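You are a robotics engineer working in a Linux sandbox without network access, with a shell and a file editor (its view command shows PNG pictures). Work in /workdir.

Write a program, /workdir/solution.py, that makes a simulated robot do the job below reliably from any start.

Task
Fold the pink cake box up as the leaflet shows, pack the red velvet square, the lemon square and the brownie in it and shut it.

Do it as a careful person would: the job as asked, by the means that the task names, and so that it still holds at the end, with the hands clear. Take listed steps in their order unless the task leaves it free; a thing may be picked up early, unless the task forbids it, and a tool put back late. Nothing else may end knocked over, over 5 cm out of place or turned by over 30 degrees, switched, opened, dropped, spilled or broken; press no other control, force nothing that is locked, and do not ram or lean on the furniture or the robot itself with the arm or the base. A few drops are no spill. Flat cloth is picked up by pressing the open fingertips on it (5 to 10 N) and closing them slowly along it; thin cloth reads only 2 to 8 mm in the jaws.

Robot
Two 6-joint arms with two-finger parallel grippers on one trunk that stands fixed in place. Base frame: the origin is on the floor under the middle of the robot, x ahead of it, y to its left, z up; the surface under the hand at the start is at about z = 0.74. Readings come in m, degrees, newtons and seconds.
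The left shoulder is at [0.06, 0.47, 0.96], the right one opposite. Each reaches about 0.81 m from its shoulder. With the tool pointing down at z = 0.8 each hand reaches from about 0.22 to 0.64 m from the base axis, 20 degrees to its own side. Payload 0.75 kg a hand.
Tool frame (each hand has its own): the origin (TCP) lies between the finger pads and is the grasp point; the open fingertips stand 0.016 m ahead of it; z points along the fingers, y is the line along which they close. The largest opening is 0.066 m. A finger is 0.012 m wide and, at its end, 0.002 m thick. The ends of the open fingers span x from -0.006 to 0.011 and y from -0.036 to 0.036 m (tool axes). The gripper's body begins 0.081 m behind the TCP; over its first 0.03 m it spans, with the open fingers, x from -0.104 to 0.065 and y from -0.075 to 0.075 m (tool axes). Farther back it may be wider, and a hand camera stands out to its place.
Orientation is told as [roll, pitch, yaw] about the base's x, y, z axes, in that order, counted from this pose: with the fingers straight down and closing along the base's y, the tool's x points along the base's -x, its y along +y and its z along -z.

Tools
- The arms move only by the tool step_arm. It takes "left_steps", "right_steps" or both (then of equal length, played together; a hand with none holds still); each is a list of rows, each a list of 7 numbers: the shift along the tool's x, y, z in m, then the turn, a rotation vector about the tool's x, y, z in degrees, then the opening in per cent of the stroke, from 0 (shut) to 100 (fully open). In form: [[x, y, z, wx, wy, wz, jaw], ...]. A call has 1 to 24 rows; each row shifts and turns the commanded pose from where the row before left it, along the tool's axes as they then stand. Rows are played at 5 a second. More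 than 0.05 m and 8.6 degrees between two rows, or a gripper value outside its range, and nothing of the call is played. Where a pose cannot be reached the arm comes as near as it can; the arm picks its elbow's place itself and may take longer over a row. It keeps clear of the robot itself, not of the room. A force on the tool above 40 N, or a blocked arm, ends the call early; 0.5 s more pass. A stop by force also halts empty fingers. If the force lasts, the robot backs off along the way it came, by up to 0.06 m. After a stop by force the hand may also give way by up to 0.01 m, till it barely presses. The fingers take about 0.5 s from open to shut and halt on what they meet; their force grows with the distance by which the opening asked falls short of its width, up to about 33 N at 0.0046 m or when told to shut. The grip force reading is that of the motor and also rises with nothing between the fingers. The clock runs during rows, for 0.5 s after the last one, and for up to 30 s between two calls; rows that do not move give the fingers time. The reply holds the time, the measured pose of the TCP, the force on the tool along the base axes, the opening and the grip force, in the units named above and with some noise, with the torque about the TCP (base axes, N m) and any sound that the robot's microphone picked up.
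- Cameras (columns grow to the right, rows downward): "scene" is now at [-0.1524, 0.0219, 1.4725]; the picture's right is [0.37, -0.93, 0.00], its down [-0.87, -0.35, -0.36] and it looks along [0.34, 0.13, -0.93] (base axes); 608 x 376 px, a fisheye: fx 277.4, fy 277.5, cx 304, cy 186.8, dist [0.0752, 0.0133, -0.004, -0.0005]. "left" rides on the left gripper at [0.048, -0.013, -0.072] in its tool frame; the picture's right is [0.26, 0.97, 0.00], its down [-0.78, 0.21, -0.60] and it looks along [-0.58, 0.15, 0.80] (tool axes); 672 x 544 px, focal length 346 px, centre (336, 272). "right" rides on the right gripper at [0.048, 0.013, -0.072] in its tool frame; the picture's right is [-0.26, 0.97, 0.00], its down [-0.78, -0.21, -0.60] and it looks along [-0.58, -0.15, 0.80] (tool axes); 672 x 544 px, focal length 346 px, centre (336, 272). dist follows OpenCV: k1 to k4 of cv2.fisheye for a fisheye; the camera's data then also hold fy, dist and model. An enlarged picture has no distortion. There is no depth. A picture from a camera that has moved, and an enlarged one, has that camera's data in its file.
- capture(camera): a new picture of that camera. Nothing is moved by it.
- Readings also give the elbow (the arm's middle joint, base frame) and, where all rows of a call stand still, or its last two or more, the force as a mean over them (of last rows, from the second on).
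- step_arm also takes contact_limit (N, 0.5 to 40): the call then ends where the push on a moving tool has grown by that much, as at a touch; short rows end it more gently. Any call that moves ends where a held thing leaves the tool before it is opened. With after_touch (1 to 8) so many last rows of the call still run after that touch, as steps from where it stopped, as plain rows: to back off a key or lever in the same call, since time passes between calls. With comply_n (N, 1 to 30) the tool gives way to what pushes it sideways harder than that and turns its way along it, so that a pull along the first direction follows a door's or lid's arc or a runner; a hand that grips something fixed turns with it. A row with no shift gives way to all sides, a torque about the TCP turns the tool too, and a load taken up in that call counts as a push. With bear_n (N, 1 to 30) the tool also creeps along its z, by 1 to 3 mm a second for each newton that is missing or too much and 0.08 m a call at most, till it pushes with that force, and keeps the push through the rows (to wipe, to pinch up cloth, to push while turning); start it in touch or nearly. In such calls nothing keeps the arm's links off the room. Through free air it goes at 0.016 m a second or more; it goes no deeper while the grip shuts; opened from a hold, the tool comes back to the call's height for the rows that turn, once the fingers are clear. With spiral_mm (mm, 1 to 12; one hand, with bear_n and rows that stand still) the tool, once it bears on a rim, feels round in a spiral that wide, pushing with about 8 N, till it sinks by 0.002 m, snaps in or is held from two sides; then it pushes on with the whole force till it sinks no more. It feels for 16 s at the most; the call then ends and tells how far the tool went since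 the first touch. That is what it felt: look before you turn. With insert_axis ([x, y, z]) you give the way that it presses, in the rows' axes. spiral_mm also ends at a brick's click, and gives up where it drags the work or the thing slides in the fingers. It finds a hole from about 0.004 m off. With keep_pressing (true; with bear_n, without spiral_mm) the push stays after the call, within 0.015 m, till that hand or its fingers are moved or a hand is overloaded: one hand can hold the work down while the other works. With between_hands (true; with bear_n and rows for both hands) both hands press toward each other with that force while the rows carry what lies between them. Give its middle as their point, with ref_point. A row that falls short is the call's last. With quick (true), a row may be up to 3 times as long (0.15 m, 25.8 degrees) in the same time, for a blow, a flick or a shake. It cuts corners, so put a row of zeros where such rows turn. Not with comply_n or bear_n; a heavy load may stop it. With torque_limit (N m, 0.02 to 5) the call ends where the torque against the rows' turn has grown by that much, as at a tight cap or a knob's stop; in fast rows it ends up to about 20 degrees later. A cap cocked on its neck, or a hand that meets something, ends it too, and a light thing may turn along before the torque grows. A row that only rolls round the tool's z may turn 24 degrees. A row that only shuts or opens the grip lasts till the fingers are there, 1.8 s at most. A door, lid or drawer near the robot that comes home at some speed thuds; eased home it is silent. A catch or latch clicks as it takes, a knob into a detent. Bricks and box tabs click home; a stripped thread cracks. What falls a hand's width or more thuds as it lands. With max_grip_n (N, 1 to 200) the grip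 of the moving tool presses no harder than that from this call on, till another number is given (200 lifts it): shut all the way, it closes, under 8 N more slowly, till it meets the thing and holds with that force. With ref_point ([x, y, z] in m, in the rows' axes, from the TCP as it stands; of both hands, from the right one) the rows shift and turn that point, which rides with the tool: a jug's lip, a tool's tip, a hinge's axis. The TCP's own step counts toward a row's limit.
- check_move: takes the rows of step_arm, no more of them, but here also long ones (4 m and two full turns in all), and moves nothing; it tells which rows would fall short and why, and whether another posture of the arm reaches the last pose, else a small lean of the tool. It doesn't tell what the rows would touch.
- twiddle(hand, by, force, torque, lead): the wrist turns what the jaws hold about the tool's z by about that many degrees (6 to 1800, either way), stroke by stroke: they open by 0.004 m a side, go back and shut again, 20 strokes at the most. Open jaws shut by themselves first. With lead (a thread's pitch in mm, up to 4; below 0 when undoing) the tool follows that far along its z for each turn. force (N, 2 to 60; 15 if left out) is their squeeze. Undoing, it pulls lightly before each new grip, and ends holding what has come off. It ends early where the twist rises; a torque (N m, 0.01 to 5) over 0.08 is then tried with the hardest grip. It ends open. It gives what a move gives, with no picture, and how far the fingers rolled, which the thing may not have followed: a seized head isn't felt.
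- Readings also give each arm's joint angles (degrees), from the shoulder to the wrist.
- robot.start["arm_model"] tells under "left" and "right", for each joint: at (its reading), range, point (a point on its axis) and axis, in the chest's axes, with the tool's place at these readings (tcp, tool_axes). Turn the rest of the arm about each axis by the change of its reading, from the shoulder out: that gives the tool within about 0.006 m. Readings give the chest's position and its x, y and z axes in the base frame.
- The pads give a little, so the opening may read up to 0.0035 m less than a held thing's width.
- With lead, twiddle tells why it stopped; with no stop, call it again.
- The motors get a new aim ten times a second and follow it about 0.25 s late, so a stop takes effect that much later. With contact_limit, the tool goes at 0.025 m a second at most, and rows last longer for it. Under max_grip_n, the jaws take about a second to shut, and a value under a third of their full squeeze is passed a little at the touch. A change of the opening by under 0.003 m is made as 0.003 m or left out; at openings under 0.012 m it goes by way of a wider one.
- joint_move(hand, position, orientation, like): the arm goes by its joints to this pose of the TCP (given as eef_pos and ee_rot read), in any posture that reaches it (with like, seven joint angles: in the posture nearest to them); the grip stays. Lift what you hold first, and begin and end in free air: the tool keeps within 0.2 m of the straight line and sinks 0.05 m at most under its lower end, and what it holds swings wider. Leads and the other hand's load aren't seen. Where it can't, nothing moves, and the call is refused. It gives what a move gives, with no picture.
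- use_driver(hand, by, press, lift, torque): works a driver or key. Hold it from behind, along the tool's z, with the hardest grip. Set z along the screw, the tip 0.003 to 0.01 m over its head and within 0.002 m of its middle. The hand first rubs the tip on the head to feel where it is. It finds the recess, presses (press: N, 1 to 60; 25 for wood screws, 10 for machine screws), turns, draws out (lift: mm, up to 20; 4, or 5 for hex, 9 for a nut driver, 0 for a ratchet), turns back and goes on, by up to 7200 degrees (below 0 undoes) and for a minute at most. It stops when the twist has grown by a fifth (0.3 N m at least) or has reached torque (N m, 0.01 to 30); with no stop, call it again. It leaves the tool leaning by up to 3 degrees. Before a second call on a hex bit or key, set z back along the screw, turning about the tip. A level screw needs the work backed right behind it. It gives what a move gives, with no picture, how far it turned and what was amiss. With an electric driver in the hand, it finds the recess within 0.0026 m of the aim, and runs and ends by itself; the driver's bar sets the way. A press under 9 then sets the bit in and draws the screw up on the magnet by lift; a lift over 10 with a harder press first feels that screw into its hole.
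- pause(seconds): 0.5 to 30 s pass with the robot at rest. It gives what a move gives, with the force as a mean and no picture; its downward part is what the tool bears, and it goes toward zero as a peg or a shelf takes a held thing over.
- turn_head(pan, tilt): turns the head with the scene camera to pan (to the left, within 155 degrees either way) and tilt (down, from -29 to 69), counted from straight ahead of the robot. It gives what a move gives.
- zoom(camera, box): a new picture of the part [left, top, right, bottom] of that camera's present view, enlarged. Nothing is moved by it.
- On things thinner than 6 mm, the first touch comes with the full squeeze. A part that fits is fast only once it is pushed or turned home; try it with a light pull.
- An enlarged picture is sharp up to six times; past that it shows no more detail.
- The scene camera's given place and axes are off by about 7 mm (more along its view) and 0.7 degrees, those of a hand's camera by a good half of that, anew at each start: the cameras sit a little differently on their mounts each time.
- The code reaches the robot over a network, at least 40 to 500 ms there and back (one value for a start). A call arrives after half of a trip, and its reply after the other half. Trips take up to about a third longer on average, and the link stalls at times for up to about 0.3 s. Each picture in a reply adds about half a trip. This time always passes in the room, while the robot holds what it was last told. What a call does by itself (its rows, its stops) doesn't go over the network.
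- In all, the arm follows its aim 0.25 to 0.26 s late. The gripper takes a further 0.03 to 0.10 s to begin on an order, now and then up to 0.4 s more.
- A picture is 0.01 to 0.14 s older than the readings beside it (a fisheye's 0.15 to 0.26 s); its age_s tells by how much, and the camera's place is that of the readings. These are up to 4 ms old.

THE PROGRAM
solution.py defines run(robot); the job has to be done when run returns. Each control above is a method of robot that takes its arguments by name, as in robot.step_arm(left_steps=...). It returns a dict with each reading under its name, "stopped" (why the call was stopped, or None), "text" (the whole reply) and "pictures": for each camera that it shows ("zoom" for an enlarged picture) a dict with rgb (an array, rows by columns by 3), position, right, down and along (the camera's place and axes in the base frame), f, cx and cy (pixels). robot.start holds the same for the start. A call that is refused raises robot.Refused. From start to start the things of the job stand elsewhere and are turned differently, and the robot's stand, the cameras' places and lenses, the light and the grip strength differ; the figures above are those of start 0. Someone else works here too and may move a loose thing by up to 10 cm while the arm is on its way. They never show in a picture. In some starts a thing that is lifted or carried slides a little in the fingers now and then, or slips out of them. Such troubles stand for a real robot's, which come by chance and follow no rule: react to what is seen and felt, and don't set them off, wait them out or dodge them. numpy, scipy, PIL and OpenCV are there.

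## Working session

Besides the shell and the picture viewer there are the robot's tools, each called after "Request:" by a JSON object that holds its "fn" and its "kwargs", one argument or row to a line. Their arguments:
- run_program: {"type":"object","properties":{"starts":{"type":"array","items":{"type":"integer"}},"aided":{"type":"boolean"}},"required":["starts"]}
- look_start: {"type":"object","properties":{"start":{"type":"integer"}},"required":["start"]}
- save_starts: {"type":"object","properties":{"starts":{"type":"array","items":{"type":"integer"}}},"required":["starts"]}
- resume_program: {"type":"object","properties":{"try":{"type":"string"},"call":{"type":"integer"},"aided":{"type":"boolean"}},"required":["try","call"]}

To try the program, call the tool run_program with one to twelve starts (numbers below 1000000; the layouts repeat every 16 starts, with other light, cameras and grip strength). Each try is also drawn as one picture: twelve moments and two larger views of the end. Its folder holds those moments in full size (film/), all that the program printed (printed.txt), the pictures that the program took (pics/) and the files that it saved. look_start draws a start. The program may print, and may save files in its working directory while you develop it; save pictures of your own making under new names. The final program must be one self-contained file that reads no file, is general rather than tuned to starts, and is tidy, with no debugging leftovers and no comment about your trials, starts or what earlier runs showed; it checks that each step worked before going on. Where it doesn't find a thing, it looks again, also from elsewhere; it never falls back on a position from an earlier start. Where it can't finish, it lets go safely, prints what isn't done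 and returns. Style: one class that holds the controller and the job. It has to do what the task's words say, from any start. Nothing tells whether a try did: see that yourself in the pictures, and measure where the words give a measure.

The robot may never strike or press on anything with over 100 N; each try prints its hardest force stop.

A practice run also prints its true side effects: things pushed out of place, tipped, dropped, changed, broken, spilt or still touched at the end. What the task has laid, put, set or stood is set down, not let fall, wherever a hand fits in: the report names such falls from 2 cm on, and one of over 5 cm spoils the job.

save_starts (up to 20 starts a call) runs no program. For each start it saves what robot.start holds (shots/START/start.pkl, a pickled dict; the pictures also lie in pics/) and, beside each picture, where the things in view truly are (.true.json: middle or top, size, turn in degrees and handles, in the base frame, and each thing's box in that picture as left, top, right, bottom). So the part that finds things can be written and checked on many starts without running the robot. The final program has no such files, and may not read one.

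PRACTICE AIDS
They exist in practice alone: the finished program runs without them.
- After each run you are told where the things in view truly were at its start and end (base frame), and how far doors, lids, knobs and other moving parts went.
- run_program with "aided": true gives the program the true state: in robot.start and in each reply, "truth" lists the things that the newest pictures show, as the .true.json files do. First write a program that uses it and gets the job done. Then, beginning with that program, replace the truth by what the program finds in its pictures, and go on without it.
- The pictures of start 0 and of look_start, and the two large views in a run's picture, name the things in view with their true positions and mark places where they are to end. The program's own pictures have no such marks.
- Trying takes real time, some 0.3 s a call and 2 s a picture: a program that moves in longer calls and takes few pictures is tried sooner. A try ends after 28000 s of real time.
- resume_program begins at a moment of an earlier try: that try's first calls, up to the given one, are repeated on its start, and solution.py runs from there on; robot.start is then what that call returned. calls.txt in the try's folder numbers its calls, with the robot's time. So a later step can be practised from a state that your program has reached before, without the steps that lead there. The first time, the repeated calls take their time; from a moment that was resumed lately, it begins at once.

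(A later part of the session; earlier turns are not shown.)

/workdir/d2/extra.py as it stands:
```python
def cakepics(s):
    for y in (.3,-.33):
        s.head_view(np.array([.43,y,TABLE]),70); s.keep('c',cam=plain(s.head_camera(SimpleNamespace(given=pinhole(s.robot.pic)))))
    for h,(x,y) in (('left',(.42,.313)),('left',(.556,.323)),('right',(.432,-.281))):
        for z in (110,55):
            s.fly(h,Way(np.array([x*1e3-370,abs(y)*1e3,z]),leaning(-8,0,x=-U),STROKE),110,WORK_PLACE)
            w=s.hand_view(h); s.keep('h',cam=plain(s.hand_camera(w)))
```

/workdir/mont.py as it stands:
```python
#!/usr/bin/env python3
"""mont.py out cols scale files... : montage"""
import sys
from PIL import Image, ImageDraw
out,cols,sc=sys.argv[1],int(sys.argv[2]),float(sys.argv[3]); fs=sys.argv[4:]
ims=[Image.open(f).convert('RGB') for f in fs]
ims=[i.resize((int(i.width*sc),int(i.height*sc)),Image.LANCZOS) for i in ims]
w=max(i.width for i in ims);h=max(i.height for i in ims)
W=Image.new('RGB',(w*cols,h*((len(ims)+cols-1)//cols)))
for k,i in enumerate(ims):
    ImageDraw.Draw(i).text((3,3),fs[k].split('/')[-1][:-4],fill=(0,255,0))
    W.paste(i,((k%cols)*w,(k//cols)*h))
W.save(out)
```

Request:
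{"fn": "resume_program", "kwargs": {
  "try": "077_start2",
  "call": 400,
  "aided": true
}}

```text
start 2: the program ran to its end; ended at 816 s after 14 calls; force stops 0; side effects: none; picture: runs/087_start2/film.png
truly, at the start (base frame, m): pink cake box middle [0.331, 0.067, 0.741], turned -70.0 degrees; red velvet square middle [0.415, 0.312, 0.755], turned -31.0 degrees; pink cake box inside top [0.335, 0.068, 0.743], turned -70.0 degrees; lemon square middle [0.556, 0.323, 0.754], turned -55.0 degrees; brownie middle [0.433, -0.281, 0.752], turned 74.0 degrees; pink cake box right front ear middle [0.306, -0.074, 0.741], turned to -0.0 degrees (shut 90.0, open 0.0); pink cake box front wall middle [0.263, 0.042, 0.741], turned to -0.0 degrees (shut 90.0, open 0.0); pink cake box right outer wall middle [0.377, -0.063, 0.741], turned to -0.0 degrees (shut 90.0, open 0.0); pink cake box right wall top middle [0.388, -0.093, 0.741], turned to -0.0 degrees (shut 90.0, open 0.0); pink cake box left lid wing middle [0.427, 0.226, 0.741], turned to 0.0 degrees (shut 90.0, open 0.0); pink cake box left back ear middle [0.356, 0.207, 0.741], turned to 0.0 degrees (shut 90.0, open 0.0); pink cake box right inner wall middle [0.399, -0.123, 0.741], turned to -0.0 degrees (shut 90.0, open 0.0); pink cake box left inner wall middle [0.263, 0.256, 0.741], turned to -0.0 degrees (shut 90.0, open 0.0); pink cake box left wall top middle [0.274, 0.227, 0.741], turned to -0.0 degrees (shut 90.0, open 0.0); pink cake box right back ear middle [0.44, -0.026, 0.741], turned to 0.0 degrees (shut 90.0, open 0.0); pink cake box left outer wall middle [0.285, 0.196, 0.741], turned to -0.0 degrees (shut 90.0, open 0.0)
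truly, at the end (base frame, m): pink cake box middle [0.353, -0.006, 0.741], turned -91.0 degrees; red velvet square middle [0.415, 0.312, 0.755], turned -31.0 degrees; pink cake box inside top [0.357, -0.006, 0.743], turned -91.0 degrees; lemon square middle [0.556, 0.323, 0.754], turned -55.0 degrees; brownie middle [0.485, -0.3, 0.752], turned 72.0 degrees; push pop lid middle [0.52, 0.473, 0.754], turned -90.0 degrees; pink cake box right lid wing middle [0.415, -0.118, 0.84], turned to 49.4 degrees (shut 90.0, open 0.0); creaming paddle middle [0.445, -0.46, 0.786], turned 0.0 degrees; pink cake box right back ear middle [0.387, -0.112, 0.774], turned to 89.2 degrees (shut 90.0, open 0.0); pink cake box right wall top middle [0.351, -0.111, 0.8], turned to 86.4 degrees (shut 90.0, open 0.0); pink cake box right outer wall middle [0.351, -0.114, 0.771], turned to 89.5 degrees (shut 90.0, open 0.0); butter cube middle [0.315, -0.433, 0.757], turned -85.0 degrees; pink cake box right inner wall middle [0.351, -0.107, 0.772], turned to 92.9 degrees (shut 90.0, open 0.0); pink cake box right front ear middle [0.326, -0.111, 0.769], turned to 89.3 degrees (shut 90.0, open 0.0); push pop lid middle [0.43, 0.473, 0.754], turned -90.0 degrees; butter plate middle [0.315, -0.46, 0.744], turned -90.0 degrees
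truly, parts that move: pink cake box right front ear turns from 90 (shut) to 0 (open) degrees: -0 at the start, -0 to 89.3 on the way, 89.3 at the end; pink cake box front wall turns from 90 (shut) to 0 (open) degrees: -0 at the start, -0 to 90.9 on the way, 90.6 at the end; pink cake box right outer wall turns from 90 (shut) to 0 (open) degrees: -0 at the start, -0 to 89.6 on the way, 89.5 at the end; pink cake box right wall top turns from 90 (shut) to 0 (open) degrees: -0 at the start, -0 to 94.4 on the way, 86.4 at the end; pink cake box left lid wing turns from 90 (shut) to 0 (open) degrees: 0 at the start, 0 to 106.5 on the way, 49.5 at the end; pink cake box left back ear turns from 90 (shut) to 0 (open) degrees: 0 at the start, 0 to 0 on the way, 0 at the end; pink cake box right inner wall turns from 90 (shut) to 0 (open) degrees: -0 at the start, -0 to 93.4 on the way, 92.9 at the end; pink cake box left inner wall turns from 90 (shut) to 0 (open) degrees: -0 at the start, -0 to 93 on the way, 92.3 at the end
```

```bash
cd /workdir; python3 mont.py /tmp/m.png 3 0.7 $(ls runs/087*/pics/*.png | tail -n 8)
```

```text
(no output)
```

View /tmp/m.png

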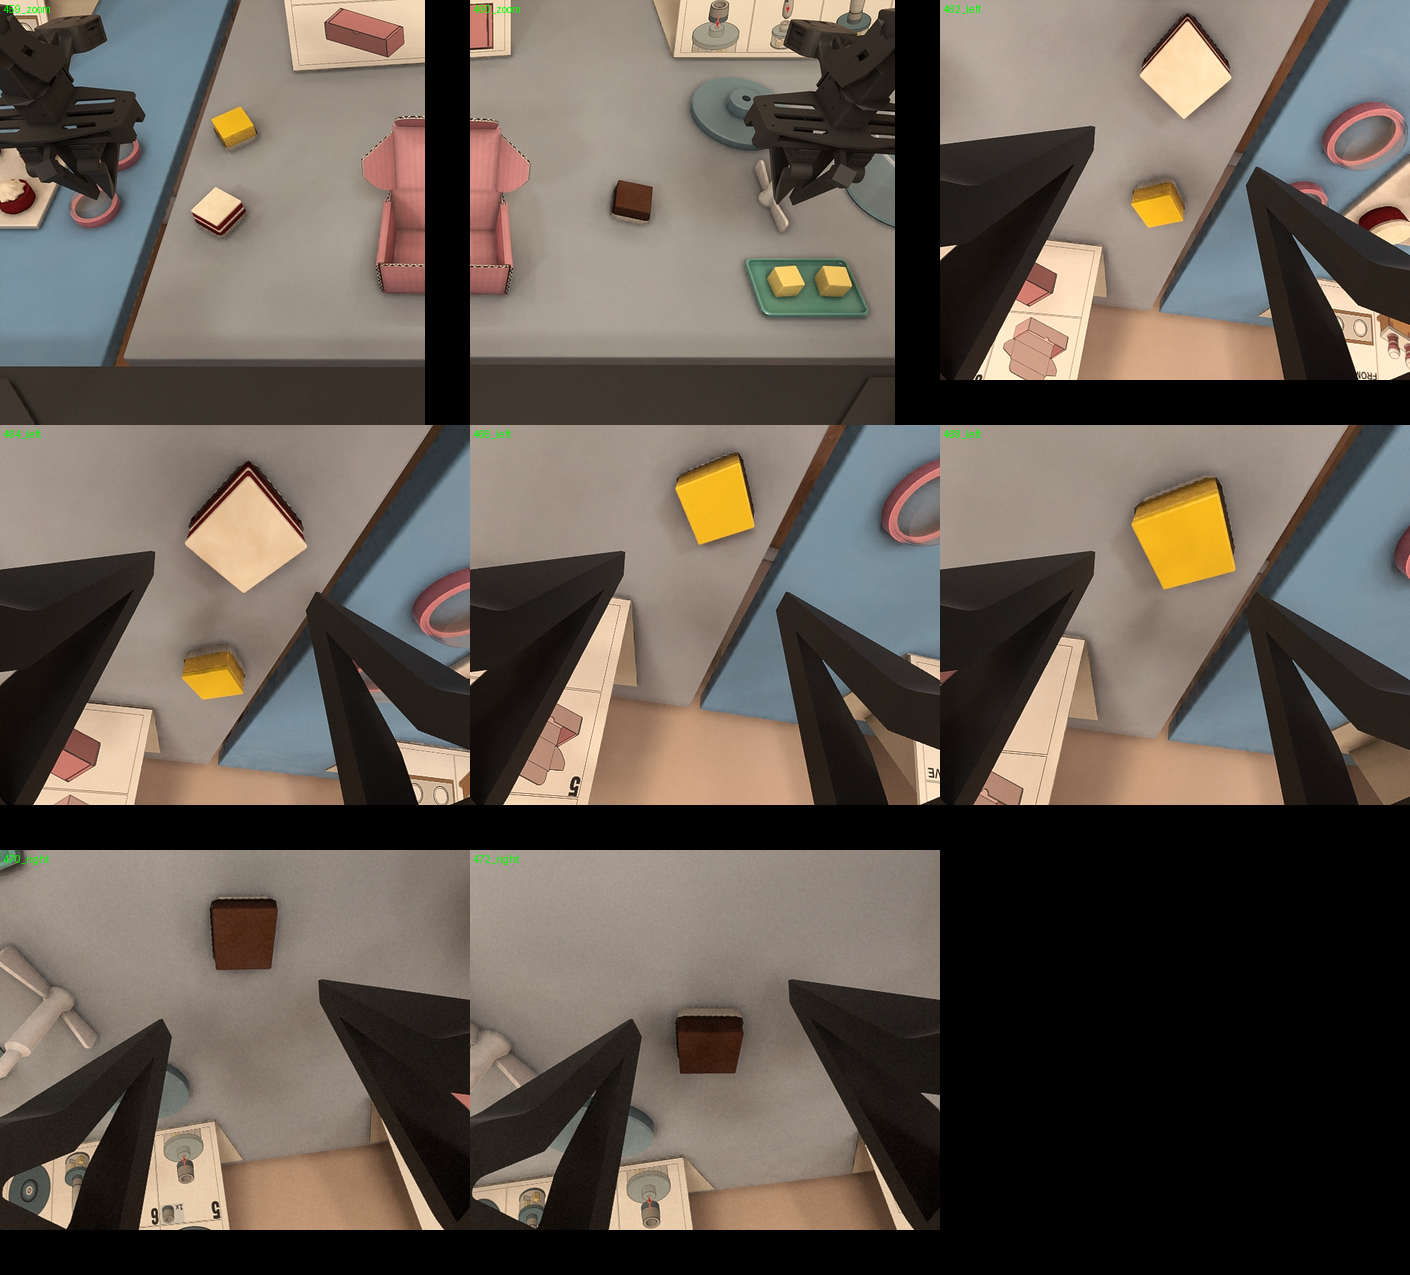

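```bash
cd /workdir && rm -f d2/extra.py && wc -l src/*.py && cat src/p1_head.py
```

```text
  311 src/p1_head.py
  268 src/p2_arm.py
  228 src/p3_eyes.py
  407 src/p4_fold.py
    8 src/p5_cakes.py
  127 src/p6_job.py
 1349 total
"""Fold a roll-end cake box from its flat blank, pack three cake squares in it and shut it.

Frames. The base frame is in metres. The box frame is in millimetres: its origin is under the
middle of the box's floor, u points toward the lid, v to the left and z up. Hand motions are
written for the left hand in the box frame and are mirrored in v for the right hand.
A hinge angle is 0 when flat and 90 when its panel stands as in the finished box.
"""
import re
from collections import namedtuple
from types import SimpleNamespace

import cv2
import numpy as np
from scipy.spatial.transform import Rotation

BOTH = ('left', 'right')
SIDE = {'left': 1, 'right': -1}
OTHER = {'left': 'right', 'right': 'left'}
U, V, UP = np.eye(3)
ZERO = np.zeros(3)

TABLE = 0.74                            # m
CARD = 2.8                              # mm, thickness of the board
WORK_PLACE = np.array([0.37, 0., 0.])   # x, y (m) and heading (rad) at which the box is folded
EAR_IN = 42                             # degrees; from there on the side wall pushes an ear home
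CAKE_SIDE = 46.                         # mm

STROKE = 66.                            # mm, widest opening of the jaws
TIP = np.array([0.0022, 0., 0.016])     # middle of the fingertips' ends, from the TCP
POINT_DOWN = np.diag([-1., 1., -1.])    # tool axes at roll = pitch = yaw = 0
JOINTS = [0, 1, 3, 4, 5, 6]             # those of the seven readings that move
STIFFNESS = np.array([70., 200., 260., 12., 40., 10.])              # N m / rad
FRICTION = np.radians([0.14, 0.9, 0.37, 0.14, 0.2, 0.15])           # lag of each joint
SAG = np.radians([0, 2.66, 1.45, 4.5, 2.6, 0])                      # for a metre of the weight's lever
# Spread of an arm's unknowns: joint offsets, tip offset, base offset, bending under its weight.
ARM_SPREAD = np.r_[np.radians([1, 1, 1, 2, 2, 3]), [0.003] * 3, [0.001] * 3, np.radians([1, 2, 5, 5])]

# Where the hands' cameras view the flat blank from: u, v, z (mm), roll, pitch and spin (degrees).
SURVEY = [(-30, 130, 120, -10, 10, 0), (-30, 140, 80, -15, 20, -55), (0, 130, 100, -35, 15, -30),
          (20, 120, 90, -45, 0, 0), (-30, 110, 90, -40, -10, 30), (-50, 120, 110, -20, 0, 60),
          (-60, 120, 70, -10, 10, 20), (-60, 120, 100, -30, -15, -40)]

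# A waypoint: middle of the fingertips (mm), tool axes, opening (mm), force (N) and moment (N m).
Way = namedtuple('Way', 'p R jaw force moment', defaults=(0., ZERO, ZERO))
Panel = namedtuple('Panel', 'parent pivot axis shape')
Camera = namedtuple('Camera', 'p R f centre')


class Trouble(Exception):
    """A step can't go on as planned."""


def sind(a):
    return np.sin(np.radians(a))


def cosd(a):
    return np.cos(np.radians(a))


def unit(v):
    return np.asarray(v, float) / np.linalg.norm(v)


def expm(w):
    return cv2.Rodrigues(np.asarray(w, float))[0]


def logm(R):
    return Rotation.from_matrix(R).as_rotvec()


def turn(axis, degrees):
    return expm(np.asarray(axis) * np.radians(degrees))


def nearest_rotation(M):
    u, _, vt = np.linalg.svd(M)
    return u @ vt


def from_rpy(angles):
    return Rotation.from_euler('xyz', angles, degrees=True).as_matrix() @ POINT_DOWN


def to_rpy(R):
    return Rotation.from_matrix(R @ POINT_DOWN).as_euler('xyz', degrees=True)


def frame(z, y):
    """Tool axes with the fingers along z, closing as nearly as may be along y."""
    z = unit(z)
    y = unit(y - z * np.dot(y, z))
    return np.column_stack([np.cross(y, z), y, z])


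def leaning(du, dv, x=None, y=None):
    """Tool axes with the wrist leaning off the vertical by du and dv degrees, and one more axis given."""
    tilt = np.hypot(du, dv) + 1e-9
    z = -np.array([du * sind(tilt) / tilt, dv * sind(tilt) / tilt, cosd(tilt)])
    return frame(z, np.cross(z, x) if y is None else y)


def pinhole(picture):
    axes = nearest_rotation(np.column_stack([picture['right'], picture['down'], picture['along']]))
    return Camera(np.array(picture['position']), axes, picture['f'], np.array([picture['cx'], picture['cy']]))


def rays(cam, uv):
    return np.dstack([(uv - cam.centre) / cam.f, np.ones(uv.shape[:2])]) @ cam.R.T


def project(cam, X):
    """Pixels of the points X in a pinhole camera."""
    Y = (X - cam.p) @ cam.R
    return cam.centre + cam.f * Y[..., :2] / np.maximum(Y[..., 2:], 1e-3)


def sample(image, uv):
    uv = (uv - .5).astype('f4')
    return cv2.remap(image, uv[..., 0], uv[..., 1], cv2.INTER_LINEAR, borderMode=cv2.BORDER_REPLICATE)


def blur(image, sigma):
    return cv2.GaussianBlur(np.asarray(image, 'f4'), (0, 0), sigma)


def disc(size):
    return cv2.getStructuringElement(cv2.MORPH_ELLIPSE, (size, size))


def arc(u, v, radius, angles):
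    return [(u + radius * cosd(a), v + radius * sind(a)) for a in angles]


def blank_panels():
    """The panels of the flat blank, each after the one it hangs on."""
    def whole(half):
        return half + [(u, -v) for u, v in half[::-1] if v]

    panels = {
        'base': (None, (0, 0), V, whole([(-44, 108), (44, 108)])),
        'front': ('base', (-44, 0), V, whole(arc(-102, 0, 11, range(0, 91, 30)) + [(-102, 105), (-44, 105)])),
        'back': ('base', (44, 0), -V, whole([(44, 105), (102, 105)])),
        'lid': ('back', (102, 0), -V, whole([(102, 97.2), (186.2, 97.2)])),
        'flap': ('lid', (186.2, 0), -V, whole([(186.2, 92)] + arc(216.3, 70.5, 21.5, range(90, -1, -18))))}
    ear = [(47.2, 105), (47.2, 140.5), (50.8, 144), (84.3, 144), (99.3, 119), (99.3, 105)]
    wing = [(104.6, 97.2), (105.7, 106), (109.3, 115), (122.3, 131), (141, 145), (162.8, 145), (178.8, 97.2)]
    for side, g in SIDE.items():
        for name, parent, shape in [
                ('front ear', 'front', [(-u, v) for u, v in ear[::-1]]),
                ('back ear', 'back', ear),
                ('wing', 'lid', wing),
                ('outer', 'base', [(-45.3, 108), (-45.3, 166), (45.3, 166), (45.3, 108)]),
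                ('top', side + ' outer', [(-41.6, 166), (-41.6, 173), (41.6, 173), (41.6, 166)]),
                ('inner', side + ' top', [(-41.6, 173), (-38.6, 227.6), (38.6, 227.6), (41.6, 173)])]:
            panels[f'{side} {name}'] = (parent, (0, g * shape[0][1]), g * U, [(u, g * v) for u, v in shape][::g])
    return {name: Panel(parent, np.array([*pivot, CARD / 2]), axis, np.array(shape, float))
            for name, (parent, pivot, axis, shape) in panels.items()}


PANELS = blank_panels()
HINGES = list(PANELS)[1:]


def panel_poses(angles):
    """For each panel the rotation and shift that take it from the flat blank to the box frame."""
    poses = {'base': (np.eye(3), ZERO)}
    for name in HINGES:
        panel = PANELS[name]
        R, t = poses[panel.parent]
        Q = turn(panel.axis, angles.get(name, 0))
        poses[name] = (R @ Q, t + R @ (panel.pivot - Q @ panel.pivot))
    return poses


def side_point(outer, top, inner, r, gap=0.):
    """The point on the left inner wall's lower face that lies r mm from its crease, and the wall's normal."""
    R, t = panel_poses({'left outer': outer, 'left top': top, 'left inner': inner})['left inner']
    return R @ [0, 173 + r, -gap] + t, R[:, 2]


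def blank_map():
    """A map of the flat blank, two cells a millimetre, that holds each panel's number plus one."""
    cells = np.zeros((1000, 1000), 'u1')
    for k, panel in enumerate(PANELS.values()):
        cv2.fillPoly(cells, [np.int32((panel.shape[:, ::-1] * 2 + 499.5) * 16)], k + 1, shift=4)
    return cells


BLANK_MAP = blank_map()


def panel_at(P):
    cell = np.clip(P[..., :2] * 2 + 500, 0, 999).astype(int)
    return BLANK_MAP[cell[..., 0], cell[..., 1]].astype(int) - 1


def cut_edges():
    """Points along the blank's cut edges, with their outward normals, lengths and panels."""
    rows = []
    for k, panel in enumerate(PANELS.values()):
        for a, b in zip(panel.shape, np.roll(panel.shape, -1, 0)):
            length = np.linalg.norm(b - a)
            count = int(length / 4) + 1
            normal = np.array([a[1] - b[1], b[0] - a[0]]) / length
            for j in range(count):
                p = a + (b - a) * (j + .5) / count
                if panel_at(p + normal) < 0:
                    rows.append([*p, CARD / 2, *normal, 0, length / count, k])
    rows = np.array(rows)
    return SimpleNamespace(p=rows[:, :3], normal=rows[:, 3:6], length=rows[:, 6], panel=rows[:, 7].astype(int))


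CUTS = cut_edges()


def draw_card(cam, angles, shape):
    """The box at half the picture's size: 1 on its pink faces, 0 beside it and on its cut edges."""
    poses = panel_poses(angles).values()
    image = np.zeros(np.multiply(shape, 4), 'u1')
    for (R, t), panel in zip(poses, PANELS.values()):
        flat = panel.shape @ R.T[:2] + t
        uv = project(cam, np.vstack([flat, flat + CARD * R[:, 2]]))
        cv2.fillConvexPoly(image, cv2.convexHull(np.int32((uv * 2 - .5) * 16)), 255, shift=4)
    image = cv2.resize(image, shape[::-1], interpolation=cv2.INTER_AREA).astype('f4') / 255
    R, t = map(np.array, zip(*poses))
    X = np.einsum('nij,nj->ni', R[CUTS.panel], CUTS.p) + t[CUTS.panel]
    distance = np.linalg.norm(cam.p - X, axis=1)
    ray = (cam.p - X) / distance[:, None]
    facing = np.einsum('nij,nj,ni->n', R[CUTS.panel], CUTS.normal, ray)
    area = facing * CUTS.length * CARD * (cam.f / distance / 2) ** 2
    X, ray, area = X[area > 0], ray[area > 0], area[area > 0]
    start, way = (X - t[:, None]) @ R, ray @ R
    reach = (CARD / 2 - start[..., 2]) / (way[..., 2] + 1e-9)
    hidden = ((reach > 1) & (panel_at(start + reach[..., None] * way) == np.arange(len(R))[:, None])).any(0)
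    cell, part = np.divmod(np.clip(project(cam, X[~hidden]) / 2 - .5, 0, np.subtract(shape[::-1], 2)), 1)
    for corner in ((0, 0), (0, 1), (1, 0), (1, 1)):
        col, row = (cell.astype(int) + corner).T
        np.subtract.at(image, (row, col), area[~hidden] * np.abs(1 - part - corner).prod(1))
    return image


def halved(image):
    return cv2.resize(np.float32(image), (image.shape[1] // 2, image.shape[0] // 2), interpolation=cv2.INTER_AREA)


def pinkness(rgb):
    """At half size: how pink each pixel is, whatever its shade, and where no black arm is in the way."""
    smooth = blur(rgb, .8)
    r, g, b = smooth.transpose(2, 0, 1)
    excess = (r - g * np.percentile((r / (g + 1))[g > 50], 30)) * (b > .55 * g)
    level = np.percentile(excess, 95)
    around = np.maximum(cv2.dilate(excess, disc(5)), cv2.morphologyEx(excess, cv2.MORPH_CLOSE, disc(11)))
    pink = np.clip((excess / np.maximum(around, .45 * level) - .15) / .7, 0, 1)
    black = cv2.morphologyEx(np.uint8(smooth.max(2) < .42 * np.median(r)), cv2.MORPH_OPEN, disc(11))
    return halved(pink), 1 - halved(cv2.dilate(black, disc(13)))


def table_grid(spacing, height=0.):
    """Points of the base frame, so many mm apart and above the table, over the part that the job uses."""
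    x, y = np.mgrid[160:700:spacing, -520:460:spacing]
    return np.dstack([x, y, np.full(x.shape, height)]) / 1000 + UP * TABLE


def descend(model, view, x, prior, spread, steps, blurs):
    """Gauss-Newton, from coarse to fine, on the difference between model(x) and the view's pinkness."""
    for sigma in blurs:
        def residuals(x):
            return blur((model(x) - view.pink) * view.weight, sigma)[::2, ::2].ravel()

        r, h = residuals(x), steps * sigma / 1.5
        J = np.array([residuals(x + e * h) - r for e in np.eye(len(x))]).T / h
        used = np.abs(J).sum(1) > 1e-5
        J = J[used]
        for k in range(3):
            r = (residuals(x) if k else r)[used]
            weighted = J.T * (6 / sigma / (1 + (r / .4) ** 2))
            x = x - np.linalg.solve(weighted @ J + np.diag(spread ** -2.), weighted @ r + (x - prior) / spread ** 2)
    return x


def fit_edges(guess, X, along, out, contrast, reaches, spread):
    """Move a camera until the edge points X fall on the steps that contrast() finds across them."""
    def moved(x):
        return guess._replace(p=guess.p + x[:3], R=expm(x[3:]) @ guess.R)

    x, stay, index = np.zeros(6), np.diag(np.array(spread) ** -2.), np.arange(len(X))
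    for reach in reaches:
        cam = moved(x)
        uv = project(cam, X)
        normal = (project(cam, X + along * 1e-4) - uv)[:, ::-1] * [-1, 1]
        normal /= np.linalg.norm(normal, axis=1, keepdims=True) + 1e-12
        normal *= np.sign(((project(cam, X + out * 1e-3) - uv) * normal).sum(1, keepdims=True))
        offsets = np.arange(-reach - 1, reach + 1.1, .5)
        steps = contrast(uv[:, None] + normal[:, None] * offsets[:, None])
        offsets = offsets[2:-2]
        k = np.clip((steps * np.exp(-.5 * (offsets / reach) ** 2)).argmax(1), 1, len(offsets) - 2)
        before, peak, after = (steps[index, k + j] for j in (-1, 0, 1))
        shift = offsets[k] + np.clip(.25 * (before - after) / np.minimum(before - 2 * peak + after, -1e-3), -.5, .5)
        found = (peak > 15) & ((X - cam.p) @ cam.R[:, 2] > .03)
        J = np.column_stack([((project(moved(x + e * 1e-5), X) - uv) * normal).sum(1) / 1e-5 for e in np.eye(6)])
        dx, scale = np.zeros(6), max(reach / 5, .6)
        for _ in range(6):
            weighted = J.T * (found / (scale ** 2 + (shift - J @ dx) ** 2))
            dx = np.linalg.solve(weighted @ J + stay, weighted @ shift - stay @ x)
        x = x + dx
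    return SimpleNamespace(cam=moved(x), found=found.sum(), matched=(found & (np.abs(shift - J @ dx) < 1.5)).sum(),
                           covariance=2 * np.linalg.inv(weighted @ J + stay))
```

```bash
cd /workdir && cat src/p2_arm.py
```

```text
def touching(p, R, toward, jaw=0., force=ZERO):
    """The waypoint that puts at p that corner of the fingertips which is foremost along `toward`."""
    corner = np.clip(8 * R.T @ unit(toward), -1, 1) * [4.9, 2.2 + jaw / 2, 0]
    return Way(np.asarray(p, float) - R @ corner, R, jaw, np.asarray(force, float))


def drawn_back(way, distance):
    """The same waypoint, unloaded and that far back along the fingers."""
    return Way(way.p - way.R[:, 2] * distance, way.R, way.jaw)


class CakeBoxJob:
    """The controller of both arms, their eyes and the job itself."""

    def __init__(self, robot):
        self.robot = robot
        self.reply = robot.start
        self.clicked = dict.fromkeys(BOTH, False)
        self.pressed = dict.fromkeys(BOTH, 0)
        self.box = WORK_PLACE.copy()
        self.angle = dict.fromkeys(HINGES, 0.)
        self.expected = {}
        self.locked = set()
        self.packed = {}
        self.head = SimpleNamespace(fisheye=None, error=np.zeros(6), backdrop=None)
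        self.arm = {}
        chest = np.array(robot.start['chest position'])
        for hand in BOTH:
            model = robot.start['arm_model'][hand]
            arm = self.arm[hand] = SimpleNamespace(
                q0=np.radians(model['at'])[JOINTS], limits=np.radians(model['range'])[JOINTS],
                points=np.array(model['point'])[JOINTS] + chest,
                axes=np.array([unit(model['axis'][i]) for i in JOINTS]),
                tcp=np.array(model['tcp']) + chest, tool=nearest_rotation(np.array(model['tool_axes']).T),
                errors=np.zeros(len(ARM_SPREAD)), lead={1: FRICTION, -1: -FRICTION}, camera=None, jaw=STROKE)
            self.take_over(hand)

    # ------------------------------------------------------------------ kinematics

    def nominal(self, hand, q):
        """The TCP, the tool axes and the joints' points and axes as the robot itself reckons them."""
        arm = self.arm[hand]
        R, t = np.eye(3), ZERO
        points, axes = np.empty((2, 6, 3))
        for i in range(6):
            points[i], axes[i] = R @ arm.points[i] + t, R @ arm.axes[i]
            R = R @ expm(arm.axes[i] * (q[i] - arm.q0[i]))
            t = points[i] - R @ arm.points[i]
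        return R @ arm.tcp + t, R @ arm.tool, points, axes

    def levers(self, hand, q):
        """The lever that the arm's weight has about each joint."""
        p, R, points, axes = self.nominal(hand, q)
        reach = np.array([points[4]] * 3 + [p - .09 * R[:, 2]] * 3) - points
        return axes[:, 0] * reach[:, 1] - axes[:, 1] * reach[:, 0]

    def actual(self, hand, q, errors=None):
        """Like nominal, but for the fingertips and with the arm's measured errors."""
        e = self.arm[hand].errors if errors is None else errors
        p, R, points, axes = self.nominal(hand, q + e[:6] + np.r_[0, e[12:16], 0] * self.levers(hand, q))
        return p + R @ (e[6:9] + TIP) + e[9:12], R, points, axes

    def sag(self, hand, q):
        """How far each joint hangs off its command."""
        return -SAG * self.levers(hand, q)

    def inverse(self, hand, p, R, q):
        """The joints near q that put the fingertips at p, R, and by how much they miss it."""
        low, high = self.arm[hand].limits.T
        for _ in range(40):
            t, Q, points, axes = self.actual(hand, q)
            miss = np.r_[p - t, .2 * logm(R @ Q.T)]
            if np.linalg.norm(miss) < 3e-5:
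                break
            J = np.vstack([np.cross(axes, t - points).T, .2 * axes.T])
            dq = np.linalg.solve(J.T @ J + 2e-5 * np.eye(6), J.T @ miss)
            q = np.clip(q + dq * min(1, .3 / np.abs(dq).max()), low + .04, high - .04)
        return q, np.linalg.norm(miss)

    def posture(self, hand, p, R):
        """The joints for a pose, with the forearm twisted least."""
        found = [self.inverse(hand, p, R, np.r_[np.radians([45, 10, 85, 0, 60]), roll]) for roll in (-2, 0, 2)]
        q, miss = min(found, key=lambda f: f[1] + 1e-4 * abs(f[0][3]))
        if miss > .003:
            raise Trouble('a pose is out of reach')
        return q

    def joints(self, hand):
        """The joint readings, sharpened by the finer reading of the tool's pose."""
        q = np.radians(self.reply[hand + '_joint angles'])[JOINTS]
        p, R, points, axes = self.nominal(hand, q)
        J = np.vstack([5 * np.cross(axes, p - points).T, axes.T])
        miss = np.r_[5 * (self.reply[hand + '_eef_pos'] - p), logm(from_rpy(self.reply[hand + '_ee_rot']) @ R.T)]
        return q + np.linalg.solve(J.T @ J + np.eye(6), J.T @ miss)

    def box_frame(self, box=None):
        x, y, heading = self.box if box is None else box
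        return np.array([x, y, TABLE]), expm(UP * heading)

    def to_base(self, hand, way, box=None):
        origin, axes = self.box_frame(box)
        mirror = np.diag([1., SIDE[hand], 1.])
        axes = axes @ mirror
        return Way(origin + axes @ way.p / 1000, axes @ way.R @ mirror, way.jaw,
                   axes @ way.force, axes @ way.moment * SIDE[hand])

    def to_box(self, hand, q):
        origin, axes = self.box_frame()
        mirror = np.diag([1., SIDE[hand], 1.])
        p, R = self.actual(hand, q)[:2]
        return Way(mirror @ axes.T @ (p - origin) * 1000, mirror @ axes.T @ R @ mirror, self.arm[hand].jaw)

    def aim(self, hand):
        """The waypoint at which the hand was last told to be, without its load."""
        return self.to_box(hand, self.arm[hand].q)

    def reached(self, hand):
        """The waypoint at which the hand really is."""
        return self.to_box(hand, self.joints(hand))

    def opening(self, hand):
        return self.reply[hand + '_opening'] * 1000

    # ------------------------------------------------------------------ motion

    def take_over(self, hand):
        """Start afresh from where the arm stands."""
        arm = self.arm[hand]
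        arm.q = self.joints(hand)
        arm.command = self.nominal(hand, arm.q + (arm.lead[1] + arm.lead[-1]) / 2 - self.sag(hand, arm.q))[:2]
        arm.load, arm.sense = np.zeros((2, 6))

    def anchor(self, hand):
        """Make the robot's commanded pose the very one on record here."""
        arm = self.arm[hand]
        p, R = arm.command
        self.reply = self.robot.joint_move(hand=hand, position=p.tolist(), orientation=to_rpy(R).tolist(),
                                           like=np.degrees(np.insert(arm.q, 2, 0)).tolist())

    def rows(self, hand, path):
        """Rows for step_arm that lead by the joints' sag, their friction and the wanted load."""
        arm = self.arm[hand]
        rows = []
        for q, jaw, load in path:
            arm.sense = np.where(np.abs(q - arm.q) > np.radians(.03), np.sign(q - arm.q), arm.sense)
            arm.q, arm.jaw, arm.load = q, jaw, load
            tip, _, points, axes = self.actual(hand, q)
            push = (np.cross(axes, tip - points) @ load[:3] + axes @ load[3:]) / STIFFNESS
            lead = (arm.lead[1] * (1 + arm.sense) + arm.lead[-1] * (1 - arm.sense)) / 2
            p, R = self.nominal(hand, q + push + lead - self.sag(hand, q))[:2]
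            at, C = arm.command
            shift, spin = C.T @ (p - at), logm(C.T @ R)
            share = 1 / max(1, np.linalg.norm(shift) / .0495, np.linalg.norm(spin) / .149)
            row = np.round(np.r_[shift * share, np.degrees(spin * share), np.clip(jaw / STROKE, 0, 1) * 100], 5)
            arm.command = (at + C @ row[:3], C @ expm(np.radians(row[3:6])))
            rows.append(row.tolist())
        return rows

    def play(self, paths, hold=0, **options):
        """Play joint paths together. A stop by force is Trouble; after a lost grip the paths go on."""
        count = max(map(len, paths.values())) + hold
        paths = {hand: path + path[-1:] * (count - len(path)) for hand, path in paths.items()}
        done = 0
        while done < count:
            rows = {hand + '_steps': self.rows(hand, path[done:done + 24]) for hand, path in paths.items()}
            self.reply = self.robot.step_arm(**rows, **options)
            if 'click' in (self.reply.get('heard') or ''):
                self.clicked.update(dict.fromkeys(paths, True))
            why = self.reply['stopped']
            row = re.search(r'row (\d+)', why or '')
            done = min(done + (max(int(row[1]), 1) if row else 24), count)
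            if why:
                for hand in BOTH:
                    self.take_over(hand)
                for hand, path in paths.items():
                    self.arm[hand].jaw = path[done - 1][1]
                for hand in BOTH:
                    self.anchor(hand)
                if 'left the tool' not in why:
                    raise Trouble('the arm was stopped: ' + why)

    def line(self, hand, goals, step, ang, start=None):
        """A joint path along straight lines through waypoints in the base frame."""
        arm = self.arm[hand]
        q, jaw, load = start or (arm.q, arm.jaw, arm.load)
        p, R = self.actual(hand, q)[:2]
        path = []
        for goal in goals:
            spin, end = logm(R.T @ goal.R), np.r_[goal.force, goal.moment]
            count = int(max(np.linalg.norm(goal.p - p) * 1000 / step, np.degrees(np.linalg.norm(spin)) / ang) - .01) + 1
            for k in np.arange(1, count + 1) / count:
                q, miss = self.inverse(hand, p + (goal.p - p) * k, R @ expm(spin * k), q)
                if miss > .003:
                    raise Trouble('a path is out of reach')
                path.append((q, jaw + (goal.jaw - jaw) * k, load + (end - load) * k))
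            p, R, jaw, load = goal.p, goal.R, goal.jaw, end
        return path

    @staticmethod
    def each(hands, plan):
        """Pairs of a hand and its plan; the plan is the same for all, or a function of the hand."""
        return [(hand, plan(hand) if callable(plan) else plan) for hand in BOTH if hand in hands]

    def go(self, hands, ways, step=25, ang=5, hold=0, **options):
        """Move along straight lines, by at most step mm and ang degrees a row, then hold for some rows."""
        self.play({hand: self.line(hand, [self.to_base(hand, way) for way in plan], step, ang)
                   for hand, plan in self.each(hands, ways)}, hold, **options)

    def fly(self, hands, way, height, box=None):
        """Rise to that height, cross over while the hand turns by its joints, and come down on the waypoint."""
        paths = {}
        for hand, plan in self.each(hands, way):
            arm = self.arm[hand]
            arm.lead = {1: FRICTION, -1: -FRICTION}
            goal = self.to_base(hand, plan, box)
            here, R = self.actual(hand, arm.q)[:2]
            start, end = (np.r_[p[:2], max(p[2], TABLE + height / 1000)] for p in (here, goal.p))
            path = self.line(hand, [Way(start, R, arm.jaw)], 40, 8)
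            q0, q1 = path[-1][0], self.posture(hand, end, goal.R)
            count = int(max(np.abs(q1 - q0).max() / .11, np.linalg.norm(end - start) / .035, 2)) + 1
            for k in np.arange(1, count + 1) / count:
                q = q0 + (q1 - q0) * k
                q = self.inverse(hand, start + (end - start) * k, self.actual(hand, q)[1], q)[0]
                path.append((q, goal.jaw, np.zeros(6)))
            paths[hand] = path + self.line(hand, [goal], 30, 8, path[-1])
        self.play(paths, 1)

    def settle(self, hands, within=1.2, rounds=4):
        """In free air, correct each joint's lead until the fingertips stand within so many mm of their aim."""
        for _ in range(rounds):
            paths = {}
            for hand, arm in self.each(hands, self.arm.get):
                q = self.joints(hand)
                if np.linalg.norm(self.to_box(hand, q).p - self.aim(hand).p) < within:
                    continue
                lag = arm.q - q
                off = np.abs(lag) > np.radians([.04, .04, .06, .12, .12, .3])
                for sense in (1, -1):
                    arm.lead[sense] = arm.lead[sense] + .8 * np.clip(lag, -.01, .01) * (arm.sense == sense) * off
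                arm.sense = np.where(off, np.sign(lag), arm.sense)
                paths[hand] = [(arm.q, arm.jaw, arm.load)]
            if not paths:
                return
            self.play(paths, 1)

    def set_jaws(self, hands, jaw, hold, **options):
        """Take the load off where the hands stand, and open or shut them."""
        self.go(hands, lambda hand: [self.aim(hand)._replace(jaw=jaw)], hold=hold, **options)

    def let_go(self, hands, jaw, distance):
        self.set_jaws(hands, jaw, 2)
        self.go(hands, lambda hand: [drawn_back(self.aim(hand), distance)])

    def rise(self, hands, height):
        self.go(hands, lambda hand: [self.aim(hand)._replace(p=self.aim(hand).p + UP * height)], step=10)

    def rest(self, hands=BOTH):
        """Take the hands to the sides, out of the head camera's way."""
        self.fly(hands, lambda hand: Way(np.array([-40., 370, 160]), leaning(0, 5, x=-U), self.arm[hand].jaw),
                 100, WORK_PLACE)

    def back_off(self):
        """Free the hands that are at work from whatever they hold or touch."""
        hands = [hand for hand in BOTH if abs(self.aim(hand).p[1]) < 330]
        if hands:
            self.go(hands, lambda hand: [self.aim(hand)._replace(jaw=min(self.opening(hand) + 22, STROKE))], hold=4)
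            self.go(hands, lambda hand: [drawn_back(self.aim(hand), 50)], step=10)
```

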